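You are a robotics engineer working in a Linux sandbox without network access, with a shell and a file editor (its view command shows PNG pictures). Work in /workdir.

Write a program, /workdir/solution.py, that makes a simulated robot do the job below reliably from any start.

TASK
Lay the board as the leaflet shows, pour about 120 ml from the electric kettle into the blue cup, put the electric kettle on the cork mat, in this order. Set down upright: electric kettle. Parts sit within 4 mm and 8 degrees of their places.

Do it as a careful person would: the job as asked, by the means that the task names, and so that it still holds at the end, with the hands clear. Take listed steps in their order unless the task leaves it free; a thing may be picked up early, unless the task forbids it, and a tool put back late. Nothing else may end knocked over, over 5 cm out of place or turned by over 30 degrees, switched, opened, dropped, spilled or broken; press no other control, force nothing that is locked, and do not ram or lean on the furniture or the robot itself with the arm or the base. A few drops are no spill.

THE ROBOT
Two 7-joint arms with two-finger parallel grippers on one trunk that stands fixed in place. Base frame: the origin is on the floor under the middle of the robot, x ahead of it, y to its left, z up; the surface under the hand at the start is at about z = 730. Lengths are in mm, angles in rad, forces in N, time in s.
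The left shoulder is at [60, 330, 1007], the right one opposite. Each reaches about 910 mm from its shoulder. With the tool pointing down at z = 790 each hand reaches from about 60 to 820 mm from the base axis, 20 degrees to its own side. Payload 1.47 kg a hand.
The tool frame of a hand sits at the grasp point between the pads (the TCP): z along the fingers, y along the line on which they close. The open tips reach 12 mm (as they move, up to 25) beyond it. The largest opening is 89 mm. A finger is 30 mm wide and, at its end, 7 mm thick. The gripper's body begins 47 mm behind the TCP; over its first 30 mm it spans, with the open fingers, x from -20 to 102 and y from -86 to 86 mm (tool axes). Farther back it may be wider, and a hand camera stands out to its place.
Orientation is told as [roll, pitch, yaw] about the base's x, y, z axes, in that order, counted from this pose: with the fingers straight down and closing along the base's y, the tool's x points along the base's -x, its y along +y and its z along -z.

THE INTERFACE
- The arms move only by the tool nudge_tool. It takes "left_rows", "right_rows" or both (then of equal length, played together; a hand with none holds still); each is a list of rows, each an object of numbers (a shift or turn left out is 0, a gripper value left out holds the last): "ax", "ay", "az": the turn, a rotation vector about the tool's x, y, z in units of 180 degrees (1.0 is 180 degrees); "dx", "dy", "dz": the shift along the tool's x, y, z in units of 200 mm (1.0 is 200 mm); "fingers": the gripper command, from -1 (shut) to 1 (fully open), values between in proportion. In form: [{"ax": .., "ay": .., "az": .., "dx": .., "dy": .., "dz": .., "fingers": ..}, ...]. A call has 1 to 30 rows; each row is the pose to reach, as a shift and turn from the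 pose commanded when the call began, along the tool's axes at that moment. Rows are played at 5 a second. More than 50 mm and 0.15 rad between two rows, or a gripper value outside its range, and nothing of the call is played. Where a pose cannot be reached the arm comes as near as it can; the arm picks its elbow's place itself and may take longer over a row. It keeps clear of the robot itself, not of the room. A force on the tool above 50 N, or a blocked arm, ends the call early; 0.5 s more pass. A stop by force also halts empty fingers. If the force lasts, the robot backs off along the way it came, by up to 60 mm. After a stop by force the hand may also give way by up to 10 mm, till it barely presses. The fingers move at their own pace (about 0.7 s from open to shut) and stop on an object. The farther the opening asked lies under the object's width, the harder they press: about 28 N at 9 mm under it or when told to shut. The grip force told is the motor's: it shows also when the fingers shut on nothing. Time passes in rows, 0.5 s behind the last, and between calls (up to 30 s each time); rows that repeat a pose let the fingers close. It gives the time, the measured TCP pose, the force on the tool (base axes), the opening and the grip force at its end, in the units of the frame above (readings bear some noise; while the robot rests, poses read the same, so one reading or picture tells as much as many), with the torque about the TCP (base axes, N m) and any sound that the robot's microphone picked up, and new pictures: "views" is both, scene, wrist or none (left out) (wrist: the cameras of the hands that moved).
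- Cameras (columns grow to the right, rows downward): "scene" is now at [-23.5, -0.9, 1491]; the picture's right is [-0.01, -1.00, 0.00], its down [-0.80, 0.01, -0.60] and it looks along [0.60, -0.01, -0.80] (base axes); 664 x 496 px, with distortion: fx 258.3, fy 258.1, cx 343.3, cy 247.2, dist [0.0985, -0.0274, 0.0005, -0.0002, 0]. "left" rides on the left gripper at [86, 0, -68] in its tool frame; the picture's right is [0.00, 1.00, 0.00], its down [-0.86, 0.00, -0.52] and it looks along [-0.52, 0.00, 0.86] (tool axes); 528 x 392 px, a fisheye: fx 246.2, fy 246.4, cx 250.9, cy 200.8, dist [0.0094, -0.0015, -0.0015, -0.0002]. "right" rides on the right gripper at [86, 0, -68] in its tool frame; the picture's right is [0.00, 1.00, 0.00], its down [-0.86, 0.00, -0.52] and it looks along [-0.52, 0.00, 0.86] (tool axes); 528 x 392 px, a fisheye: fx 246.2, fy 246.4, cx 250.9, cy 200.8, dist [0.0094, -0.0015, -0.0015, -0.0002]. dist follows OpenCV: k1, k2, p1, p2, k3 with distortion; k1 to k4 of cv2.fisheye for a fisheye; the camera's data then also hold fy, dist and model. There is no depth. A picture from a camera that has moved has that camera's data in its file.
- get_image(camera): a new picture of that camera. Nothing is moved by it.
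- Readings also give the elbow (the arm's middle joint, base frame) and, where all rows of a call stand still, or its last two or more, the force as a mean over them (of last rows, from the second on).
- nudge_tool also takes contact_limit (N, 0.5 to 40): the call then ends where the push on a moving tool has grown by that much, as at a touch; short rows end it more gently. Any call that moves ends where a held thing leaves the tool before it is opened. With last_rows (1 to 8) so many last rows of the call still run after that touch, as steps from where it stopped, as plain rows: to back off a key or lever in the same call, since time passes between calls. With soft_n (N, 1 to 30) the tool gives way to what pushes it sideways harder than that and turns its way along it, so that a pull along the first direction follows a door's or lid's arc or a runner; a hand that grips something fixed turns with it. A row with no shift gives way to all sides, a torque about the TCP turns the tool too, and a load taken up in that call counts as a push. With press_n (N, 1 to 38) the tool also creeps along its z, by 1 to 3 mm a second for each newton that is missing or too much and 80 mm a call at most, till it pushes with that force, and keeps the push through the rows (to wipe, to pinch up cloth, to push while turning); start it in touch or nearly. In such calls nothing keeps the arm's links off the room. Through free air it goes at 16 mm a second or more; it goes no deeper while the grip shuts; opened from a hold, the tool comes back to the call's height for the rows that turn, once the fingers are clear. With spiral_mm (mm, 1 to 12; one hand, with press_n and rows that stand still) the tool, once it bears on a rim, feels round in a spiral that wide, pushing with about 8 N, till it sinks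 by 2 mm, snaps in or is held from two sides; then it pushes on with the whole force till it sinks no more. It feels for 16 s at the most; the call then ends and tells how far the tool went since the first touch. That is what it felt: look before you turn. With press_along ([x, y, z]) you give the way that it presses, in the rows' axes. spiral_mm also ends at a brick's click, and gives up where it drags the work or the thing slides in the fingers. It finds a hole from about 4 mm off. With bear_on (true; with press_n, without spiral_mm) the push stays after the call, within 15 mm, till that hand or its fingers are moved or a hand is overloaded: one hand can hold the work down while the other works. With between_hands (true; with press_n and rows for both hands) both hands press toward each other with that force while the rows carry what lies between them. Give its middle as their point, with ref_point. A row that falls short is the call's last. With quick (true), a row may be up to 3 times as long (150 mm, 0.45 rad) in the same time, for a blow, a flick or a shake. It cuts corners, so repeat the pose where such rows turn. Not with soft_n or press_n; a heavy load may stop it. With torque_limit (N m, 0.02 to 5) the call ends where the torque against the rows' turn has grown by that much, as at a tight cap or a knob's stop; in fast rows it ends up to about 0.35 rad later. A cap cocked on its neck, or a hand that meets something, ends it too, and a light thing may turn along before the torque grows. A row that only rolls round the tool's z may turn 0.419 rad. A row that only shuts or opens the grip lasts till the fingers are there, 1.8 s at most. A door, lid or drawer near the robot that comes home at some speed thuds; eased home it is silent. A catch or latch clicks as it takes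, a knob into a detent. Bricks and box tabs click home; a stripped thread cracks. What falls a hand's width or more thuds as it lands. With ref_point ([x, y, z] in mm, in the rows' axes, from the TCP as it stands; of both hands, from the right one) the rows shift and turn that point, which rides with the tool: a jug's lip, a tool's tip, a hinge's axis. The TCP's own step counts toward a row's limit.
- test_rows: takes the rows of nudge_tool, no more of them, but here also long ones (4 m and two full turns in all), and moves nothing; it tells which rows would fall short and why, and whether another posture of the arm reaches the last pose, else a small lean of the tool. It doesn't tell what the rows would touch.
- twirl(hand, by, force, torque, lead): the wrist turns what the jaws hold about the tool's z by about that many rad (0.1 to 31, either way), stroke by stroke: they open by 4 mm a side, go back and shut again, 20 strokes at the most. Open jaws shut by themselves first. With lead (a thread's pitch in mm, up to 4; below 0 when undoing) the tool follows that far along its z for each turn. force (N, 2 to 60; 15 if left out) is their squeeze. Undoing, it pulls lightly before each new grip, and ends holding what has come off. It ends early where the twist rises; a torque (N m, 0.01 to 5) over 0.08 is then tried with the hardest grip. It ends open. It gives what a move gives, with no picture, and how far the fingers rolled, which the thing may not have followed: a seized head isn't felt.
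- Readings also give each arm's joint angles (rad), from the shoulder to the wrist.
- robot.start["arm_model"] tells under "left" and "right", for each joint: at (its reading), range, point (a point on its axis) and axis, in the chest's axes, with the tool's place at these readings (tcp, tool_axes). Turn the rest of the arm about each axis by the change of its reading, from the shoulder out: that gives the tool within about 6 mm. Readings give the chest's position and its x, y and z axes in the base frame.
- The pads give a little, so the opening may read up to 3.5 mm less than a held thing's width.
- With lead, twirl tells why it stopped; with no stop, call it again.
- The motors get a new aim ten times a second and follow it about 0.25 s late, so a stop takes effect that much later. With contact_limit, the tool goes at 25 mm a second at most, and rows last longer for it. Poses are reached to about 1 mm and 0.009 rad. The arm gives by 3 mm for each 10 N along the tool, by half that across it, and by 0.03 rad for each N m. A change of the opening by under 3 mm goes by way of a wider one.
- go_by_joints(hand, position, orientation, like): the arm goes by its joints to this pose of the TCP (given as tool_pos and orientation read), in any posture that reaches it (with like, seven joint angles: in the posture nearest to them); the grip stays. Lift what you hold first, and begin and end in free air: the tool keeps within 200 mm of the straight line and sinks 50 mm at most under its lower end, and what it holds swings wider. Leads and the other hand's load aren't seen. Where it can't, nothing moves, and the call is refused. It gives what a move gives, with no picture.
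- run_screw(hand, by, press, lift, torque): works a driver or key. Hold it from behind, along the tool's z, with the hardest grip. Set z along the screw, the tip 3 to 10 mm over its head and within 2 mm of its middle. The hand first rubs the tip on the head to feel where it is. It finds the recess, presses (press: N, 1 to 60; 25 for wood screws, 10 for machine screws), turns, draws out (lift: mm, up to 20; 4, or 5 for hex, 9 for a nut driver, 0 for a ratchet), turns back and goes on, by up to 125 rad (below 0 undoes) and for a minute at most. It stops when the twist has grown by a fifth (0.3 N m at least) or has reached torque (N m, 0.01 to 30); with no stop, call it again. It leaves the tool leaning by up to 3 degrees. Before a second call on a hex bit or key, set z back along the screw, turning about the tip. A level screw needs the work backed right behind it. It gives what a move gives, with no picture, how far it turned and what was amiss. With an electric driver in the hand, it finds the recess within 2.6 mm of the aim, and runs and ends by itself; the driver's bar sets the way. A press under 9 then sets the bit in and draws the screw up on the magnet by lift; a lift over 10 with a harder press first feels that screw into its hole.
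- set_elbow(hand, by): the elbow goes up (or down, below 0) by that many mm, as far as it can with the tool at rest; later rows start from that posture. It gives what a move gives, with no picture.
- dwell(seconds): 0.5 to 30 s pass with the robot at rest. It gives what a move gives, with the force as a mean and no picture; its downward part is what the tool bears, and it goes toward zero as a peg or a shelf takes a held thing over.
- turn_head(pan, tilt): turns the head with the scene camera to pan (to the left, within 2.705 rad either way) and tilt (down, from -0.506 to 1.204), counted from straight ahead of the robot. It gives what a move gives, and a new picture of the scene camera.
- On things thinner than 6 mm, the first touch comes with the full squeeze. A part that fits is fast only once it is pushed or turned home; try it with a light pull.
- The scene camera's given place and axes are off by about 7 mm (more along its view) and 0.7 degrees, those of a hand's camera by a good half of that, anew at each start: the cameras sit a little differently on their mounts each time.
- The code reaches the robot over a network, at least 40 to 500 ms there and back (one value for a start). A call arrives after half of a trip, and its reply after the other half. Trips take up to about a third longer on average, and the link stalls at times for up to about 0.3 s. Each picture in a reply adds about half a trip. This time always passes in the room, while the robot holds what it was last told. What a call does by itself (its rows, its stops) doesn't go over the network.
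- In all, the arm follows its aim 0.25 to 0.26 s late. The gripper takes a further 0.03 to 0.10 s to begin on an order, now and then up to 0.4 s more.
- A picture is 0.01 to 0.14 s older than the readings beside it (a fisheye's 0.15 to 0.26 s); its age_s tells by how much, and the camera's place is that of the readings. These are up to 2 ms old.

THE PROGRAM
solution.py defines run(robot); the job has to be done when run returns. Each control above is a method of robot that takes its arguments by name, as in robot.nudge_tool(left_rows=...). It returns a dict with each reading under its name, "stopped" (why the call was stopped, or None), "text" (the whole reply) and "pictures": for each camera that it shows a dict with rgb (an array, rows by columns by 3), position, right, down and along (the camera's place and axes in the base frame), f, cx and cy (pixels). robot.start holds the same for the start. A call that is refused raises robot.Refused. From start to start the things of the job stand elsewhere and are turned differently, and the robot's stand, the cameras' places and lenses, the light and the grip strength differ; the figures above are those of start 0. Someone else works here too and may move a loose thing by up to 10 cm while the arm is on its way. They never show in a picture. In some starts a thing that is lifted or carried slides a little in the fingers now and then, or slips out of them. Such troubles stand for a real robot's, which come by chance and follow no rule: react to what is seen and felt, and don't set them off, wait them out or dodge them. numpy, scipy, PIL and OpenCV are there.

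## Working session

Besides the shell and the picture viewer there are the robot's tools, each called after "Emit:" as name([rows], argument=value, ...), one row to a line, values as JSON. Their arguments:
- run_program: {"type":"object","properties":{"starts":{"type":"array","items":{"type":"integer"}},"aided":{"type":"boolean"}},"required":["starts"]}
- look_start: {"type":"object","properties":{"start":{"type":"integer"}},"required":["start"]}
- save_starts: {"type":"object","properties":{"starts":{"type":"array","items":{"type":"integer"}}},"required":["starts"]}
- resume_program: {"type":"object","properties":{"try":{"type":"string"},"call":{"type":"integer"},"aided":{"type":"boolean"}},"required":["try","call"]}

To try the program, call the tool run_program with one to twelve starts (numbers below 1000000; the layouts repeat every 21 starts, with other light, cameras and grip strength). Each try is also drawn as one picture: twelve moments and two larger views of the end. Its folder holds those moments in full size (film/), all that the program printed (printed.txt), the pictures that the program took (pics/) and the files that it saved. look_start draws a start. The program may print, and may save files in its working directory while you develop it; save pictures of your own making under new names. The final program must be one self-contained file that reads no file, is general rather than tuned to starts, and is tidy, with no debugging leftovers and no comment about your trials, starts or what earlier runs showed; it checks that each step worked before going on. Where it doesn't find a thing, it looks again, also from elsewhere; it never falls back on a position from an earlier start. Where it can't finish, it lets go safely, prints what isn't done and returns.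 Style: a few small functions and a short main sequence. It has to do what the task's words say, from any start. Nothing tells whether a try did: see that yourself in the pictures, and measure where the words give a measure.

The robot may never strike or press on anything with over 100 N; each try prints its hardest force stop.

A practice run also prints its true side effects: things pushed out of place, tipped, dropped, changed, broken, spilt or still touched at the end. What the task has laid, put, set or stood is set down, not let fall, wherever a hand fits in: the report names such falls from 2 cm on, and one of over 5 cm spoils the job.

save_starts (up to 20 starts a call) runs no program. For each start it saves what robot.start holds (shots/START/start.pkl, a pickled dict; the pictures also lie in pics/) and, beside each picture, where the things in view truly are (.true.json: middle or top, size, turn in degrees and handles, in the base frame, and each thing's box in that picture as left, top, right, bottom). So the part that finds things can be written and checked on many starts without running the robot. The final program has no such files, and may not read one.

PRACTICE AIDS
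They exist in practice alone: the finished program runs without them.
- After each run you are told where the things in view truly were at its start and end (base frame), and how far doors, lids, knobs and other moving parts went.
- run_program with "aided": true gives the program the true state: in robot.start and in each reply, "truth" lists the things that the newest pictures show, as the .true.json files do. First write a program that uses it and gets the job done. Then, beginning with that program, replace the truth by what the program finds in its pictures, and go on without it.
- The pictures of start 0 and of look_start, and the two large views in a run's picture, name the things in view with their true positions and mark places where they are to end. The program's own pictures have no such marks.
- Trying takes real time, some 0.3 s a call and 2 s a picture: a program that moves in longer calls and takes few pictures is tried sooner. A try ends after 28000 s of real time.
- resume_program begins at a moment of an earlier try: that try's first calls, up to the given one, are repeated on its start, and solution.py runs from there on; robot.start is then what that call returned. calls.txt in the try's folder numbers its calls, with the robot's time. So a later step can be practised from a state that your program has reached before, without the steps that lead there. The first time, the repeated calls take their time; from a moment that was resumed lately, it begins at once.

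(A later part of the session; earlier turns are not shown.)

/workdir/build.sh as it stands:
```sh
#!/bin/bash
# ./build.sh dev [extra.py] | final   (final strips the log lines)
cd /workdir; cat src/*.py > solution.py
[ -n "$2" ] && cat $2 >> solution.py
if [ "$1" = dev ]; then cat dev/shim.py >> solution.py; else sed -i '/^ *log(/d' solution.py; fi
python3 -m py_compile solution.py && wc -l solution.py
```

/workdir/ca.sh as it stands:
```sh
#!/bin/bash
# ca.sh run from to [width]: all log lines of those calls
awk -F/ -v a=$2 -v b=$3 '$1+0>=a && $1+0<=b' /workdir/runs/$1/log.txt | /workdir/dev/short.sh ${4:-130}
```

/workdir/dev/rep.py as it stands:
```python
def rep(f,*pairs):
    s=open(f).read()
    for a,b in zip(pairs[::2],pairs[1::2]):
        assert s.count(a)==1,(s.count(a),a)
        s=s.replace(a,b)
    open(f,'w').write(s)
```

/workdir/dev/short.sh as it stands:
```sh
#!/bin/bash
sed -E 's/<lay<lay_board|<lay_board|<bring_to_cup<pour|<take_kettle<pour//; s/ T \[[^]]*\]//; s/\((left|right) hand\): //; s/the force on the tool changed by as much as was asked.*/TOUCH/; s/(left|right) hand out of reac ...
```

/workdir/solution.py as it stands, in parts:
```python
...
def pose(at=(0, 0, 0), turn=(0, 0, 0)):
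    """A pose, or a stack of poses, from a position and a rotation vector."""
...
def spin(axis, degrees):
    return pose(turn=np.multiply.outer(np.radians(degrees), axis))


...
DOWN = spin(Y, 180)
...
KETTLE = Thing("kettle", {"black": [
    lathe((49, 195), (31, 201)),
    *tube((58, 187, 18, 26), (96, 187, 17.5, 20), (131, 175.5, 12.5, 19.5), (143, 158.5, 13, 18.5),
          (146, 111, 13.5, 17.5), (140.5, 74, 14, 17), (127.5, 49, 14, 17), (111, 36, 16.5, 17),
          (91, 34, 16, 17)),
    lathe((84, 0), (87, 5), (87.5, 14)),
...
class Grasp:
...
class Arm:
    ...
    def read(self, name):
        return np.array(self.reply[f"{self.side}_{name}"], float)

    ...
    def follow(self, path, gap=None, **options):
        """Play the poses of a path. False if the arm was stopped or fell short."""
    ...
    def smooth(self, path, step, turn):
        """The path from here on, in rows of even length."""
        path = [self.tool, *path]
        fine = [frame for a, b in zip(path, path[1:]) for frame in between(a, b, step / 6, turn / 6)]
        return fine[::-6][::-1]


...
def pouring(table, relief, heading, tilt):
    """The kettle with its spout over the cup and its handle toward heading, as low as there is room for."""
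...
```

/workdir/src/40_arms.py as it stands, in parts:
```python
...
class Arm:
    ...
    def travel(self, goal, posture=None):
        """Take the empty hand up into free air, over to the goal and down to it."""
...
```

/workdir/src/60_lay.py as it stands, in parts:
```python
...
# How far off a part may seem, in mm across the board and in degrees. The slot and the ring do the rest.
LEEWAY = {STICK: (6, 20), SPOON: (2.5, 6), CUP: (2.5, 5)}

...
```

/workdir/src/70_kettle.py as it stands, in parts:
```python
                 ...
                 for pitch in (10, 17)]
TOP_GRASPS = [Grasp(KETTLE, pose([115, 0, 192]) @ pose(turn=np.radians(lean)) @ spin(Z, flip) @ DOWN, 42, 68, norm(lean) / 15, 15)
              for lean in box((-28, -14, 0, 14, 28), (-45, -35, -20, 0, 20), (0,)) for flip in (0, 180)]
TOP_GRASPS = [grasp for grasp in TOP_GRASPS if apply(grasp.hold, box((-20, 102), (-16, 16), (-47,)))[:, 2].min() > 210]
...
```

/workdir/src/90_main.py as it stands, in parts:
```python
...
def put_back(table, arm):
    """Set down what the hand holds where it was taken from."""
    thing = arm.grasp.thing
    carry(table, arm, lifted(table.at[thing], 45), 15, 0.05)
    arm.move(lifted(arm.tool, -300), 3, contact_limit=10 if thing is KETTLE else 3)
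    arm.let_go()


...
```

```bash
cd /workdir && cat src/80_pour.py src/90_main.py; cat dev/shim.py
```

```text
# ---------------------------------------------------------------- pouring

WANTED, STILL_TO_COME = 120, 9  # ml: in all, and what runs on until the kettle is tipped back


def water_in(cup, picture):
    """Millilitres in the cup, from where the grey water ends on the far side of its blue wall."""
    heights = np.arange(5, 68, 0.25)
    radii = np.interp(heights, *np.transpose(CUP_BODY)[::-1]) - 3
    away = bearing(place(cup) - place(picture.camera)) + np.arange(-44, 45, 2)
    wall = place(cup) + apply(spin(Z, away), np.c_[radii, 0 * radii, heights])
    green = np.percentile(sample(picture.rgb[..., 1], picture.pixels(wall)), 10, axis=0)
    without_glints = np.min([np.roll(green, shift) for shift in range(6, 25)], axis=0)
    drop = (without_glints - np.roll(green, -6)) * (heights > 17) * (heights < 66)
    if drop.max() < 3.3:
        return 0
    filled = (heights > 6.5) & (heights < heights[drop.argmax()])
    return np.pi * ((radii[filled] - 1) ** 2).sum() * 0.25 / 1000


def watch(table, yaws, *sights):
    """The left hand's poses for looking at spots from distances, all from one side. It takes the first."""
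    paths = [[view(spot, distance, yaw, 52) for spot, distance in sights] for yaw in yaws]
    costs, postures = table.left.rate(paths)
    costs[table.headroom(table.relief([KETTLE], 30), paths, hand_points(OPEN)).min(axis=1) < 20] += 100
    best = np.argmin(costs + 2 * np.arange(len(paths)))
    log('  watch', costs, best)
    table.left.travel(paths[best][0], postures[best])
    return paths[best]


def bring_to_cup(table):
    """Hold the kettle over the cup; the heading of its handle and the left hand's pose for a close view."""
    arm = table.right
    for _ in range(3):
        plans = pour_plans(table, sagged(arm.grasp.hold, -SAG))
        heading = next((heading for heading, path, _ in plans if arm.reaches(path)), plans[0][0])
        log('  heading', heading)
        goal = pouring(table, table.relief([KETTLE], 15), heading, SAG)
        spot = place(table.at[CUP]) + apply(spin(Z, heading), [25, 0, 135])
        _, close = watch(table, heading + np.array([-50, -65, -35, 45, 30]), (spot + Z * 40, 380), (spot, 250))
        if table.track(BOARD, [table.left.look()]) and carry(table, arm, goal, 15, 0.05):
            if table.track(BOARD, [arm.unloaded(table.left.look())]):
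                return heading, close
    raise Trouble("the kettle cannot be brought to the cup")


def fill_cup(table, relief, heading, close):
    """Tilt the kettle about its spout, ever more slowly, until the cup holds enough."""
    arm, readings = table.right, [0, 0]
    for _ in range(90):
        picture = table.left.look()
        table.at[CUP], quality = refine(CUP, seat_of(table, CUP), [picture], (8, 4, 2), LEVEL)
        if quality < 0.3 or not arm.holding:
            return None
        readings.append(water_in(table.at[CUP], picture))
        water, before = readings[-1], readings[-2]
        log('  water %.1f tilt %.1f' % (water, tilt_of(arm.load[:3, 2])), apply(arm.load, SPOUT) - place(table.at[CUP]))
        if np.median(readings[-3:]) > WANTED - STILL_TO_COME or water > WANTED:
            return water
        check_hold(arm, picture)
        tilt = tilt_of(arm.load[:3, 2])
        if tilt > 55 and not near(table.left.tool, close, 20, 5):
            table.left.move(close)
        for_even_flow = np.clip((7 - water + before) / 10, -0.6, 0.6) * (water > 0)
        step = np.clip(62 - tilt, for_even_flow if any(readings[-3:]) else 1.5, 8)
        kettle = arm.load @ about(SPOUT, spin(Y, -step))
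        shift = apply(pouring(table, relief, heading, tilt + step), SPOUT) - apply(kettle, SPOUT)
        if tilt > 100 or not arm.move(pose(shift) @ kettle @ arm.grasp.hold, 5, 0.025, contact_limit=6):
            return None
    return None


def pour(table):
    table.left.travel(table.left.aside)
    take_kettle(table)
    arm = table.right
    for extra_room in (0, 20, 40):
        heading, close = bring_to_cup(table)
        relief, far = table.relief([KETTLE], 15) + extra_room, table.left.tool
        water = fill_cup(table, relief, heading, close)
        arm.move(lifted(arm.load, 20) @ about(SPOUT, spin(Y, 10)) @ arm.grasp.hold, 20, 0.07)
        log('=water', [round(water_in(refine(CUP, table.at[CUP], [p := table.left.look()], (4, 2), LEVEL)[0], p)) for _ in range(3)])
        table.left.move(far)
        tilts = np.linspace(tilt_of(arm.load[:3, 2]), 0, 6)
        arm.follow(arm.smooth([pouring(table, relief + 15, heading, tilt) @ arm.grasp.hold for tilt in tilts], 12, 0.05))
        arm.grasp = replace(arm.grasp, hold=sagged(arm.grasp.hold, 5))
        if water:
            return
    raise Trouble("the cup did not fill")


# ---------------------------------------------------------------- setting the kettle down

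def standing(table, spot):
    """The upright pose at a spot in which the right hand can set the kettle down and leave it."""
    arm, relief = table.right, table.relief(without=[KETTLE, MAT], margin=15)
    for goal in pose(spot) @ spin(Z, [-45, -30, -60, -15, -75, 0, -90]):
        tool = goal @ arm.grasp.hold
        path = [*sweep(arm.tool, lifted(tool, 100)), tool, tool @ pose(-Z * 75)]
        if table.headroom(relief, path[-2:], hand_points(60)).min() > 0 and arm.reaches(path):
            return goal
    raise Trouble("the arm cannot reach to set the kettle down")


def lower_kettle(arm, goal):
    """Lower the kettle onto its goal, the wrist kept up. True once the hand no longer bears its weight."""
    tool = lifted(goal, 30) @ arm.grasp.hold
    if arm.move(tool @ spin(Y, min(0, tilt_of(tool[:3, 2]) - 97)), 5, 0.03, contact_limit=6):
        arm.move(lifted(arm.tool, -70), 2, contact_limit=6)
    for _ in range(12):
        if arm.read("force")[2] > -2:
            return True
        if not arm.move(lifted(arm.tool, -1.5)):
            break
    return False


def covers_mat(table):
    """Look from above whether the mat lies under the kettle rather than beside it."""
    spot = place(table.at[KETTLE])
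    pictures = table.circle(table.right, spot, (-60, 0), 15, 480)
    table.at[KETTLE], _ = search(KETTLE, pictures, spot, 100)
    for picture in pictures:
        picture.hide(table.at[KETTLE], KETTLE.solids)
    frame, quality = search(MAT, pictures, spot, 130)
    if quality > 0.5 and near(frame, table.at[MAT], 150, 181):
        table.at[MAT] = frame
    return near(table.at[MAT], table.at[KETTLE], 35, 181)


def put_on_mat(table):
    """Stand the kettle on the mat, the left camera watching both."""
    arm = table.right
    for attempt in range(7):
        if not arm.holding:
            take_kettle(table)
        goal = standing(table, place(table.at[MAT]) + Z * 8)
        carry(table, arm, lifted(goal, 70), 15, 0.05)
        watch(table, np.roll((-110, -95, -125, -80), attempt), (place(goal) + Z * 120, 400))
        picture = table.left.look()
        table.left.travel(table.left.aside)
        seen = check_hold(arm, picture) or attempt > 3
        if table.track(MAT, [arm.unloaded(picture)]) and seen and near(arm.load, lifted(goal, 70), 50, 10):
            goal[:2, 3] = place(table.at[MAT])[:2]
            if lower_kettle(arm, goal):
                table.at[KETTLE] = goal
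                arm.let_go()
                if covers_mat(table):
                    return
    raise Trouble("the kettle does not stand on the mat")


# ---------------------------------------------------------------- the job

def look_over(table):
    """See that the board is still as it was laid and that the kettle still stands on the mat."""
    table.survey(KETTLE)
    lay(table, first_misplaced(table))
    if not near(table.at[KETTLE], table.at[MAT], 60, 181):
        raise Trouble("the kettle is not on the mat")


def put_back(table, arm):
    """Set down what the hand holds where it was taken from."""
    thing = arm.grasp.thing
    carry(table, arm, lifted(table.at[thing], 45), 15, 0.05)
    arm.move(lifted(arm.tool, -300), 3, contact_limit=10 if thing is KETTLE else 3)
    arm.let_go()


STEPS = {"lay the board": lay_board, "pour the water": pour,
         "put the kettle on the mat": put_on_mat, "check the result": look_over}


def run(robot):
    table, to_do = Table(robot), list(STEPS)
    try:
        while to_do:
            STEPS[to_do[0]](table)
            to_do.pop(0)
    except (Trouble, robot.Refused) as trouble:
        print(f"Stopped, as {trouble}. Not done: {', '.join(to_do)}.")
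    for arm in (table.left, table.right):
        if arm.holding:
            put_back(table, arm)
        arm.travel(arm.aside)


# ======== dev shim
import pickle as _pk, traceback as _tb, inspect as _in, time as _tm
_LOG=open('log.txt','w'); _META=[]; _TRUTH={}; _CLK=[0,0]
def log(*a):
    with np.printoptions(precision=1,suppress=True,linewidth=220): print('%d/%.0f'%(_CLK[1],_CLK[0]),*a,file=_LOG,flush=True)
_N={BOARD:'serving board',TRAY:'crockery board',MAT:'cork mat',STICK:'drink stick',SPOON:'long teaspoon',CUP:'blue cup',KETTLE:'electric kettle'}
_M={KETTLE:[36.5,0,101.5],CUP:[15,0,36],STICK:[0,0,52.5],SPOON:[0,0,7.3],BOARD:[0,0,20],MAT:[0,0,4],TRAY:[0,0,18]}
def _err(th,T):
    t=_TRUTH.get(_N[th])
    if not t: return 'at',place(T),round(bearing(T[:3,0]))
    y=wrapped(bearing(T[:3,0])-t['yaw'])
    if th in (STICK,TRAY): y=wrapped(2*y)/2
    return np.r_[apply(T,_M[th])-t['centre'],y*(th is not MAT),np.degrees(np.arccos(min(1,T[2,2])))-t['tilt']]
def _where(): return '<'.join(f.function for f in _in.stack(0)[2:9] if f.function not in ('w','call','follow','<module>','run','_run_code','_run_module_as_main','move'))[:60]
class _Robot:
    def __init__(s,r): s.r=r; s.start=r.start; s.Refused=r.Refused; s.last=r.start; s.table=None
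    def __getattr__(s,n):
        def call(**k):
            _CLK[1]+=1
            try: r=getattr(s.r,n)(**k)
            except s.Refused as e: log('!REFUSED',n,e,_where()); raise
            if 'left_tool_pos' in r: s.last=r; _CLK[0]=r['clock']
            for t in r.get('truth') or []:
                o=_TRUTH.get(t['name']); _TRUTH[t['name']]=t
                if o and t['name'] in ('serving board','crockery board','cork mat','cup','saucer','serving leaflet') and norm(np.subtract(o['centre'],t['centre']))>1.8: log('!MOVED',t['name'],o['centre'],t['centre'],o['yaw'],t['yaw'])
            for c in r.get('pictures') or {}:
                p=dict(r['pictures'][c]); p['rgb']=cv2.imencode('.png',p['rgb'])[1]
                _META.append(dict(cam=c,pic=p,call=_CLK[1],where=_where(),truth=dict(_TRUTH),last={a:b for a,b in s.last.items() if a not in ('pictures','arm_model')}))
            h=k.get('hand') or ('left' if 'left_rows' in k else 'right')
            extra=[l[:150] for l in r['text'].split('\n') if n not in('get_image','turn_head') and not l.strip().startswith(('clock','left_','right_','chest','head','right joints allow','left joints allow','stopped','truth','stops so far','hardest press','every row is in'))]
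            if n in('nudge_tool','go_by_joints'):
                log('.' if not (r['stopped'] or extra) else '!',n[:2],h[0],np.array(r[h+'_tool_pos']),'F',np.array(r[h+'_force']),'T',r[h+'_wrist_torque'],'g',r[h+'_finger_gap'],r[h+'_finger_force'],_where(),(r['stopped'] or '')[11:90],extra or '')
            elif extra: log('!',n,extra)
            return r
        return call
def _wrap(name,after):
    f=globals()[name]
    def w(*a,**k):
        r=f(*a,**k)
        if _in.stack(0)[1].function not in ('search','settle','check_hold','fill_cup','<genexpr>','<listcomp>'): after(r,*a)
        return r
    globals()[name]=w
for _n in ('search','settle','refine'):
    _wrap(_n,lambda r,th,*a,_n=_n: log(' ',_n,th.name,'pic',len(_META)-1,'q %.2f'%r[1],_err(th,r[0]),_where()))
def _final():
    t=_TRUTH.get('serving board')
    if not t: return
    B=pose([*t['centre'][:2],730])@spin(Z,t['yaw'])
    log('=FINAL',*[_err(p,B@s) for p,s in LEAFLET.items()],'kettle',place(_true(KETTLE))-place(_true(MAT)),_TRUTH['electric kettle']['tilt'])
_T=[]
_ti=Table.__init__
def _init(s,r): _ti(s,r); _T.append(s)
Table.__init__=_init
_look=Arm.look
def _look2(s):
    p=_look(s)
    for a in (_T[0].left,_T[0].right):
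        if a.holding and a.grasp.thing is not KETTLE: log('  inhand',a.grasp.thing.name,_err(a.grasp.thing,a.load))
    return p
Arm.look=_look2
_WEIGH=globals().get('_WEIGH',0)
def _weigh():
    if _WEIGH: f=[_T[0].robot.r.dwell(seconds=.5)['right_force'][2] for _ in range(_WEIGH)]; _CLK[1]+=_WEIGH; log('=weight %.1f g +- %.1f'%(-np.mean(f)/.00981,np.std(f)/.00981/_WEIGH**.5))
_btc,_pom=bring_to_cup,put_on_mat
def put_on_mat(t): _weigh(); return _pom(t)
STEPS["put the kettle on the mat"]=put_on_mat
_run=run
def run(robot):
    t0=_tm.time()
    try: _run(_Robot(robot))
    except Exception: log('!CRASH',_tb.format_exc())
    _final(); log('=real time',round(_tm.time()-t0),'cpu',round(_tm.process_time()))
    _pk.dump(_META,open('meta.pkl','wb'))
def _true(th): t=_TRUTH[_N[th]]; return pose(t['centre'])@spin(Z,t['yaw'])@pose(-np.array(_M[th],float))
```

```bash
cd /workdir && ls runs/025_start63 runs/025_start63/film | head -40; grep -E 'seated|grasp ' runs/025_start88/log.txt | head -30; grep -E 'seated|grasp ' runs/025_start92/log.txt | head -30; grep -E 'seated|grasp ' runs/025_start63/log.txt | head -30
```

```text
runs/025_start63:
calls.txt
film
film.png
log.txt
meta.pkl
pics
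printed.txt
solution.py

runs/025_start63/film:
00_0s.png
01_23s.png
02_61s.png
03_87s.png
04_114s.png
05_145s.png
06_209s.png
07_262s.png
08_332s.png
09_411s.png
10_566s.png
11_637s.png
28/51   grasp drink stick 8 2.5251368065207025 -70.59111473911656 [-0.  0. -1.]
61/106   seated? drink stick [0.1 0.5 0.4] [0.6 0.7] q0.75
61/106   seated? teaspoon [-10.3 -11.2  -0.9] [15.2 30.8] q0.37
69/120   grasp teaspoon 12 0.1714579857662216 0.0 [-0.  0. -1.]
101/173   seated? drink stick [0.1 0.6 0.9] [0.7 1.3] q0.73
101/173   seated? teaspoon [ 0.3 -1.   1.7] [1.2 0.8] q0.80
101/173   seated? blue cup [18.6 -0.9  2. ] [18.7 12.3] q0.00
109/189   grasp blue cup 56 0.053535587136685665 0.49999999999999994 [ 0.  0. -1.]
139/246   seated? drink stick [-0.1  0.7  1.1] [0.9 0.6] q0.72
139/246   seated? teaspoon [ 0.7 -0.8  3.3] [1.7 1.3] q0.77
139/246   seated? blue cup [0.8 2.3 1.4] [2.5 4.1] q0.89
306/496   seated? drink stick [-0.2  0.5 -0.2] [0.5 0.4] q0.72
306/496   seated? teaspoon [ 0.2 -1.2  2.3] [1.6 0.5] q0.78
306/496   seated? blue cup [0.8 2.3 1.1] [2.4 4.1] q0.88
28/52   grasp drink stick 8 4.01002767888206 -69.96611782643603 [-0.  0. -1.]
61/103   seated? drink stick [ 0.5 -0.1 -0.5] [0.6 1.5] q0.71
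61/103   seated? teaspoon [-11.2  -5.8  -2.6] [12.7 31. ] q0.26
69/117   grasp teaspoon 12 0.956215671357856 0.0 [-0.  0. -1.]
100/167   seated? drink stick [ 0.7  0.2 -1.3] [0.9 1.5] q0.70
100/167   seated? teaspoon [ 0.5  1.  -0.4] [1.1 0.9] q0.73
100/167   seated? blue cup [-9.8 -2.4  5.3] [10.3  3.7] q0.00
108/182   grasp blue cup 60 0.16217780348060074 0.49999999999999994 [ 0. -0. -1.]
139/238   seated? drink stick [ 0.8 -0.3 -1.4] [1.  1.1] q0.73
139/238   seated? teaspoon [ 0.5  0.5 -0.2] [0.8 1.5] q0.76
139/238   seated? blue cup [-1.3 -2.   0.5] [2.4 3.2] q0.89
322/520   seated? drink stick [ 1.1 -0.1 -1.8] [1.3 0.4] q0.70
322/520   seated? teaspoon [ 0.1  1.5 -0.9] [1.5 2.9] q0.71
322/520   seated? blue cup [-1.6 -1.7 -0.5] [2.4 3.7] q0.84
30/59   grasp drink stick 8 1.9796347719998337 -72.97734027810039 [ 0.  0. -1.]
55/100   seated? drink stick [ 0.3 -3.3 21.1] [9.  5.1] q0.19
62/114   grasp drink stick 24 6.304157688596806 -74.66233421301757 [-0.  -1.  -0.2]
103/180   seated? drink stick [ 1.4  0.7 16. ] [6.6 8.2] q0.14
111/195   grasp drink stick 24 6.236296585312687 -98.50929096800488 [-0.  -1.  -0.2]
146/255   seated? drink stick [-0.4  0.2  0.2] [0.5 0.3] q0.76
146/255   seated? teaspoon [-15.4   7.   -5.5] [17.  28.9] q0.25
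154/270   grasp teaspoon 12 0.2820733900023422 0.0 [-0.  0. -1.]
188/325   seated? drink stick [-0.2  0.1  0.3] [0.3 1.2] q0.74
188/325   seated? teaspoon [-1.3 -1.8  0.2] [2.2 0.8] q0.76
188/325   seated? blue cup [ 3.6 -4.5  1.2] [5.8 4.2] q0.00
196/340   grasp blue cup 54 0.3380953710042143 0.49999999999999994 [ 0.  0. -1.]
226/397   seated? drink stick [-0.7  0.1 -0.3] [0.7 0.7] q0.73
226/397   seated? teaspoon [-1.6 -1.9  0.1] [2.5 0.7] q0.73
226/397   seated? blue cup [-1.  -1.2  0.4] [1.6 0.2] q0.89
383/632   seated? drink stick [-0.8  0.2 -0. ] [0.8 0.9] q0.72
383/632   seated? teaspoon [-1.2 -1.8  0.7] [2.2 2.3] q0.64
383/632   seated? blue cup [-0.9 -1.8  0.9] [2.  0.8] q0.88
```

```bash
cd /workdir && ./ca.sh 025_start88 102 140 170 | head -60; ./ca.sh 025_start92 101 140 170 | head -60
```

```text
102/175 . nu l [389.5 -46.3 950.4] F [-0.6 0. 0.8] g 88.6 0.1 travel<circle<look_closely<find<lay
103/181 . go l [480.8 312. 950.5] F [0. -0.6 1.] g 88.6 0.1 travel<circle<look_closely<find
104/182 . nu l [480.3 313.8 899.1] F [1.7 -0.4 0.6] g 88.6 0.0 travel<circle<look_closely<find<lay
106/186 . nu l [523.9 309.1 898.7] F [0.5 0.5 -0.3] g 88.6 0.1 circle<look_closely<find
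108/189 . nu l [525.1 355.6 898.5] F [-0.2 0.1 0.3] g 88.6 0.1 circle<look_closely<find
109/189 search blue cup pic 30 q 0.76 [-0.5 1.3 0. -0.1 0.] look_closely<find
109/189 grasp blue cup 56 0.053535587136685665 0.49999999999999994 [0. 0. -1.]
110/197 . nu l [525.6 353.6 949.2] F [-0.2 -0.5 0.2] g 88.6 0.0 travel<seize
111/199 . go l [516.4 295.6 949.4] F [0.7 -0.3 -0.4] g 88.6 0.1 travel<seize
112/200 . nu l [517.2 294.9 905.9] F [-0.4 0.1 -0.5] g 88.6 0.1 travel<seize
113/201 . nu l [517. 297.1 882.3] F [0.1 -0.9 -0.9] g 88.6 0.1 seize
114/201 refine blue cup pic 31 q 0.79 [0.3 0.9 1. 0. 1.1] seize
115/204 . nu l [516.2 296. 833.6] F [0.5 -0.3 -0.3] g 88.6 0.0 seize
116/204 refine blue cup pic 32 q 0.71 [0.2 0.7 1.2 -0.4 0.8] seize
116/204 settle blue cup pic 32 q 0.73 [-0.6 1.1 0. -0.4 0.] seize
117/206 . nu l [516. 295.6 829.2] F [-0.3 0. -0.2] g 88.6 0.1 seize
118/208 . nu l [516.7 296. 807.4] F [-0.8 -0.4 0.] g 88.6 0.1 seize
119/209 . nu l [515.7 295.9 804.] F [0.1 0. 0.2] g 88.6 0.0 move_exactly<seize
120/210 . nu l [515.6 295.4 804.1] F [0.5 -0.3 -0.8] g 79.1 27.7 grip<seize
121/212 . nu l [515.3 294.1 845.3] F [-0.2 -0.5 -1.6] g 79.1 27.7 set_in_place
122/217 . nu l [424.7 -9.1 854.] F [-0.4 -0.3 -2.4] g 79.1 27.5 carry<set_in_place
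123/219 . nu l [423.4 -9. 828.7] F [-0.5 -1. -1.] g 79.1 27.7 set_in_place
124/219 inhand blue cup [-1.6 -1.4 -0.3 0. 0.3]
124/219 refine serving board pic 33 q 0.91 [-1.8 0.4 0. 0. 0.] track<set_in_place
125/221 . nu l [423. -7.6 817.4] F [0.9 -0.6 -1.3] g 79.1 27.7 move_exactly<set_in_place
126/221 . nu l [422.8 -8.7 815.5] F [0.1 -1. -1.5] g 79.1 27.9 move_exactly<set_in_place
127/224 ! nu l [422.8 -9.7 810.4] F [0.1 -0.8 -2.1] g 78.3 26.4 sink_to<set_in_place row 9 TOUCH
128/226 . nu l [422.8 -9.8 810.4] F [-0.5 -0.7 0.2] g 89.0 0.0 grip<let_go<set_in_place
129/228 . nu l [423.4 -8.9 884.8] F [0.5 -0.4 0.] g 89.0 0.0 let_go<set_in_place
130/229 . nu l [423.4 -10. 948.4] F [0. 0.2 -1.1] g 89.0 0.1 travel<circle<circle_board<first_misplaced<lay
131/234 . go l [399.1 -34.9 950.1] F [0.8 -0.6 0.1] g 89.0 0.1 travel<circle<circle_board<first_misplaced
132/235 . nu l [399.6 -34.5 910.4] F [0.3 0. 0.1] g 89.0 0.2 travel<circle<circle_board<first_misplaced<lay
134/238 . nu l [388.2 -29.7 905.7] F [0.3 0.5 -0.2] g 89.0 0.0 circle<circle_board<first_misplaced
136/242 . nu l [382.7 -38.4 907.5] F [0.2 0.1 0.6] g 89.0 0.0 circle<circle_board<first_misplaced
138/246 . nu l [389.3 -44.6 908.1] F [-0.5 -0.2 -0.8] g 89.0 0.1 circle<circle_board<first_misplaced
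139/246 refine serving board pic 37 q 0.67 [-0.2 0.3 0. -0.1 0.] track<first_misplaced
139/246 refine drink stick pic 37 q 0.72 [-1.2 0.2 1.6 -0.5 0.5] first_misplaced
139/246 seated? drink stick [-0.1 0.7 1.1] [0.9 0.6] q0.72
139/246 refine teaspoon pic 37 q 0.77 [-0.4 1.5 3.6 0.4 1.2] first_misplaced
139/246 seated? teaspoon [0.7 -0.8 3.3] [1.7 1.3] q0.77
139/246 refine blue cup pic 37 q 0.93 [-0.7 0.3 1.4 -0.2 0.2] first_misplaced
139/246 seated? blue cup [0.8 2.3 1.4] [2.5 4.1] q0.89
140/248 . nu l [388.1 -44.5 949.7] F [0.8 -0.1 -0.1] g 89.0 0.1 travel<pour
101/169 . nu l [408.1 86.9 950.5] F [0. 0.2 1.1] g 88.8 0.0 travel<circle<look_closely<find<lay
102/174 . go l [535.9 408.5 950.] F [-0.2 -0.5 -0.8] g 88.8 0.1 travel<circle<look_closely<find
103/175 . nu l [535.1 407.5 916.1] F [0.2 -0.2 -1.1] g 88.8 0.1 travel<circle<look_closely<find<lay
105/179 . nu l [580.7 409.1 914.7] F [0.6 1.2 -0.3] g 88.8 0.0 circle<look_closely<find
107/182 . nu l [579.1 452.1 914.2] F [1.3 -0.7 -0.1] g 88.8 0.0 circle<look_closely<find
108/182 search blue cup pic 30 q 0.77 [0.5 -1.9 0. -1.2 0.] look_closely<find
108/182 grasp blue cup 60 0.16217780348060074 0.49999999999999994 [0. -0. -1.]
109/189 . nu l [578.4 451.7 949.7] F [0.4 0.2 0.] g 88.8 0.0 travel<seize
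110/193 . go l [547.1 396.7 949.7] F [-0.1 -0.2 -0.6] g 88.8 0.0 travel<seize
111/194 . nu l [547.8 395.7 894.7] F [0. -0.3 -0.1] g 88.8 0.1 travel<seize
112/195 . nu l [547.2 397.3 877.] F [0.7 0.1 0.6] g 88.8 0.0 seize
113/195 refine blue cup pic 31 q 0.88 [0.7 -0. -0.6 -0.5 1.7] seize
114/198 . nu l [546.8 397.6 825.2] F [0.8 0.1 0.1] g 88.8 0.0 seize
115/198 refine blue cup pic 32 q 0.77 [-0.5 -0.2 -0. -0.8 1.1] seize
115/198 settle blue cup pic 32 q 0.70 [0.1 -1.6 0. -1.6 0.] seize
116/200 . nu l [547.2 397.1 821.9] F [0. 0.7 -0.1] g 88.8 0.0 seize
117/201 . nu l [546.5 396.4 799.] F [0.7 -0.8 -1.2] g 88.8 0.1 seize
118/202 . nu l [547.9 397.4 796.7] F [-0.4 0.2 0.9] g 88.8 0.0 move_exactly<seize
119/203 . nu l [546.3 396.4 795.9] F [0. -0.2 0.3] g 88.8 0.2 move_exactly<seize
120/204 . nu l [546.3 396.5 796.] F [0.1 -0.7 0.3] g 78.6 27.8 grip<seize
121/206 . nu l [545.7 395.9 837.9] F [0.4 -0.5 -1.3] g 78.6 27.8 set_in_place
122/212 . nu l [434.9 129.1 852.5] F [-0.2 -0.8 -1.7] g 77.8 27.5 carry<set_in_place
123/214 . nu l [436.8 129.3 830.9] F [0.1 0.5 -0.8] g 77.8 27.1 set_in_place
124/214 inhand blue cup [1.2 2. -0.1 -3.1 -1.8]
124/214 refine serving board pic 33 q 0.50 [2.4 -0.7 0. -0.3 0.] track<set_in_place
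125/216 . nu l [436.4 127. 815.1] F [-0.9 0. -2.5] g 77.8 26.6 move_exactly<set_in_place
126/216 . nu l [436.4 128. 815.7] F [-0.4 0. -0.1] g 77.8 27.4 move_exactly<set_in_place
127/219 ! nu l [436.1 128.6 809.4] F [0.7 -0.5 -1.7] g 77.8 26.7 sink_to<set_in_place row 9 TOUCH
128/220 . nu l [436.1 128.6 809.4] F [0.4 0.2 0.2] g 88.7 0.1 grip<let_go<set_in_place
129/222 . nu l [435.6 128.1 884.8] F [-0.8 0.1 0.6] g 88.7 0.0 let_go<set_in_place
130/223 . nu l [436.8 127.9 948.1] F [0.3 0.7 0.3] g 88.7 0.1 travel<circle<circle_board<first_misplaced<lay
131/227 . go l [416.5 98. 950.] F [0.5 0.3 1.] g 88.7 0.0 travel<circle<circle_board<first_misplaced
132/228 . nu l [416.4 97. 908.4] F [0.2 -0.2 0.3] g 88.7 0.1 travel<circle<circle_board<first_misplaced<lay
134/231 . nu l [405.9 104.8 907.6] F [0.2 -0.2 0.3] g 88.7 0.1 circle<circle_board<first_misplaced
136/235 . nu l [399. 93.9 908.5] F [0.9 -0.7 -0.3] g 88.7 0.1 circle<circle_board<first_misplaced
138/238 . nu l [408.6 86.6 908.9] F [0.4 -0.8 -0.7] g 88.7 0.2 circle<circle_board<first_misplaced
139/238 refine serving board pic 37 q 0.63 [0.6 -0.1 0. -0.1 0.] track<first_misplaced
139/238 refine drink stick pic 37 q 0.73 [0.3 -1.1 -0.9 -1.1 0.6] first_misplaced
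139/238 seated? drink stick [0.8 -0.3 -1.4] [1. 1.1] q0.73
139/238 refine teaspoon pic 37 q 0.76 [-0.1 -0.2 0.1 -0.6 1.4] first_misplaced
139/238 seated? teaspoon [0.5 0.5 -0.2] [0.8 1.5] q0.76
139/238 refine blue cup pic 37 q 0.92 [0.4 -0.1 0.5 0. 0.4] first_misplaced
139/238 seated? blue cup [-1.3 -2. 0.5] [2.4 3.2] q0.89
140/240 . nu l [407.4 87.5 949.9] F [-0.5 0.7 -1.] g 88.7 0.1 travel<pour
```

View /workdir/runs/025_start63/film.png

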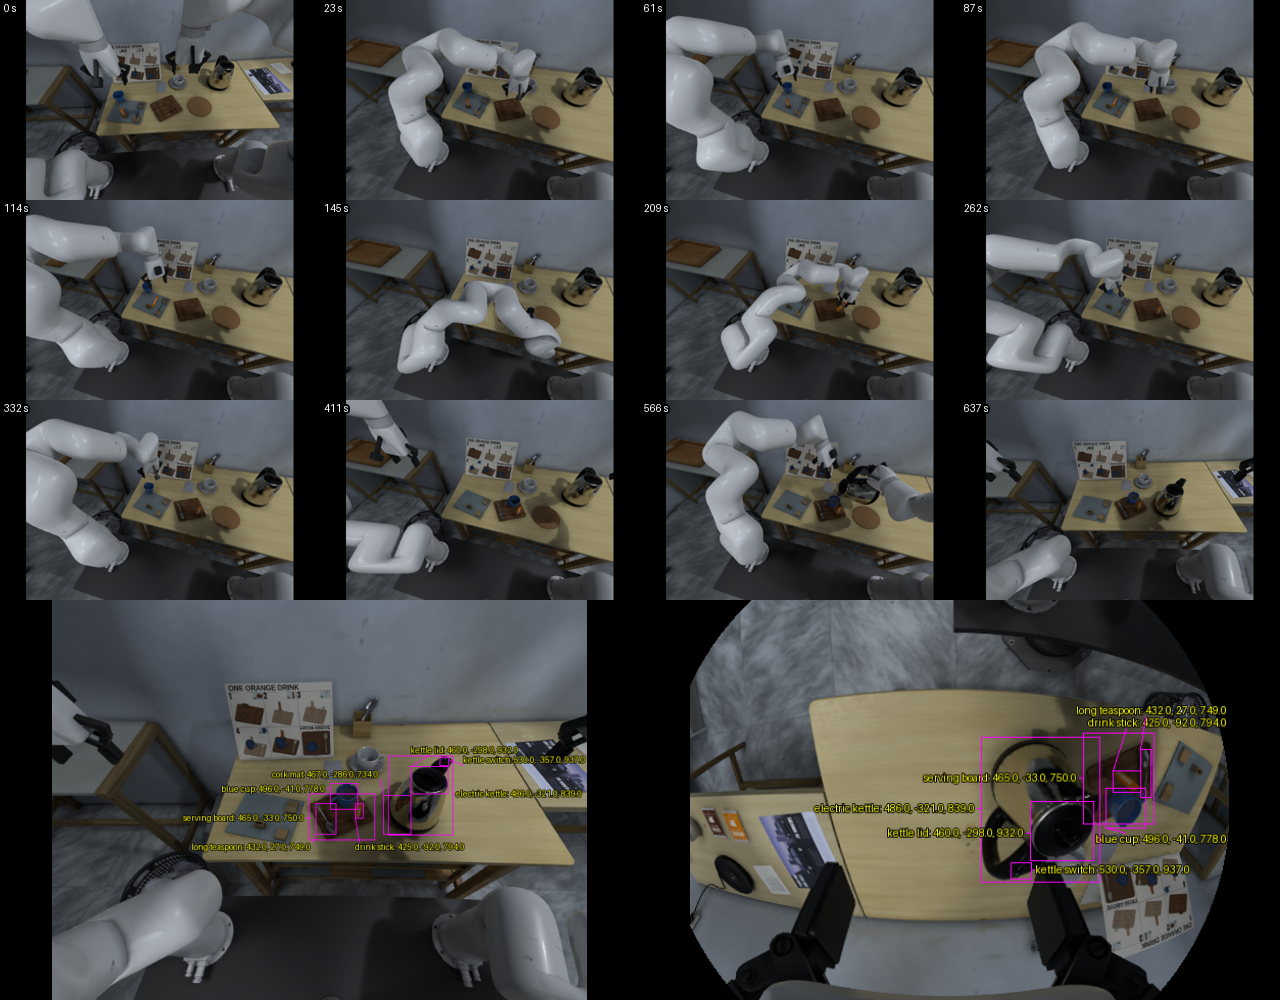

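```bash
cd /workdir && cat > /tmp/e.py <<'EOF'
exec(open('dev/rep.py').read())
rep('src/60_lay.py','CUP: (2.5, 5)}','CUP: (2.3, 4)}')
rep('src/70_kettle.py','''TOP_GRASPS = [Grasp(KETTLE, pose([115, 0, 192]) @ pose(turn=np.radians(lean)) @ spin(Z, flip) @ DOWN, 42, 68, norm(lean) / 15, 15)
''','''TOP_GRASPS = [Grasp(KETTLE, pose([115, 0, 192], np.radians(lean)) @ spin(Z, flip) @ DOWN, 42, 68, norm(lean) / 15, 15)
''')
EOF
python3 /tmp/e.py; for f in src/*.py; do tail -c 3 $f | xxd | head -1; done; ./build.sh final; awk 'length>120{print FILENAME": "FNR": "length}' solution.py; python3 -m pyflakes solution.py 2>&1 | head; python3 -m pycodestyle --max-line-length=120 solution.py 2>&1 | head
```

```text
1302 solution.py
solution.py: 1201: 121
python3.13: No module named pyflakes
python3.13: No module named pycodestylebash: xxd: command not found
bash: xxd: command not found
bash: xxd: command not found
bash: xxd: command not found
bash: xxd: command not found
bash: xxd: command not found
bash: xxd: command not found
bash: xxd: command not found
bash: xxd: command not found
```

```bash
cd /workdir && cat > /tmp/e.py <<'EOF'
import glob,re,ast
exec(open('dev/rep.py').read())
rep('src/80_pour.py','''        arm.follow(arm.smooth([pouring(table, relief + 15, heading, tilt) @ arm.grasp.hold for tilt in tilts], 12, 0.05))
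''','''        way_back = [pouring(table, relief + 15, heading, tilt) @ arm.grasp.hold for tilt in tilts]
        arm.follow(arm.smooth(way_back, 12, 0.05))
''')
fs=sorted(glob.glob('src/*.py'))
for f in fs:
    s=open(f).read().strip('\n')+('\n' if f==fs[-1] else '\n\n\n')
    open(f,'w').write(s)
EOF
python3 /tmp/e.py; ./build.sh final; python3 - <<'EOF'
import ast,re,collections
s=open('/workdir/solution.py').read()
t=ast.parse(s)
names=collections.Counter(re.findall(r'[A-Za-z_]\w*',s))
for n in ast.walk(t):
    if isinstance(n,(ast.FunctionDef,ast.ClassDef)) and names[n.name]<2: print('unused',n.name)
    if isinstance(n,ast.FunctionDef):
        st={x.id for x in ast.walk(n) if isinstance(x,ast.Name) and isinstance(x.ctx,ast.Store)}|{a.arg for a in n.args.args}
        ld={x.id for x in ast.walk(n) if isinstance(x,ast.Name) and isinstance(x.ctx,ast.Load)}
        if st-ld-{'_','self'}: print(n.name,st-ld)
        if n.end_lineno-n.lineno>24: print('long',n.name,n.end_lineno-n.lineno)
for n in t.body:
    if isinstance(n,ast.Assign):
        for x in ast.walk(n.targets[0]):
            if isinstance(x,ast.Name) and names[x.id]<2: print('unused',x.id)
print(re.findall(r'\n\n\n\n',s).__len__())
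EOF
```

```text
1305 solution.py
long search 32
unused __post_init__
0
```

```bash
cd /workdir && cat > /tmp/e.py <<'EOF'
exec(open('dev/rep.py').read())
rep('src/90_main.py','''    for arm in (table.left, table.right):
        if arm.holding:
            put_back(table, arm)
        arm.travel(arm.aside)
''','''    finally:
        for arm in (table.left, table.right):
            if arm.holding:
                put_back(table, arm)
            arm.travel(arm.aside)
''')
EOF
python3 /tmp/e.py; ./build.sh dev
```

```text
1392 solution.py
```

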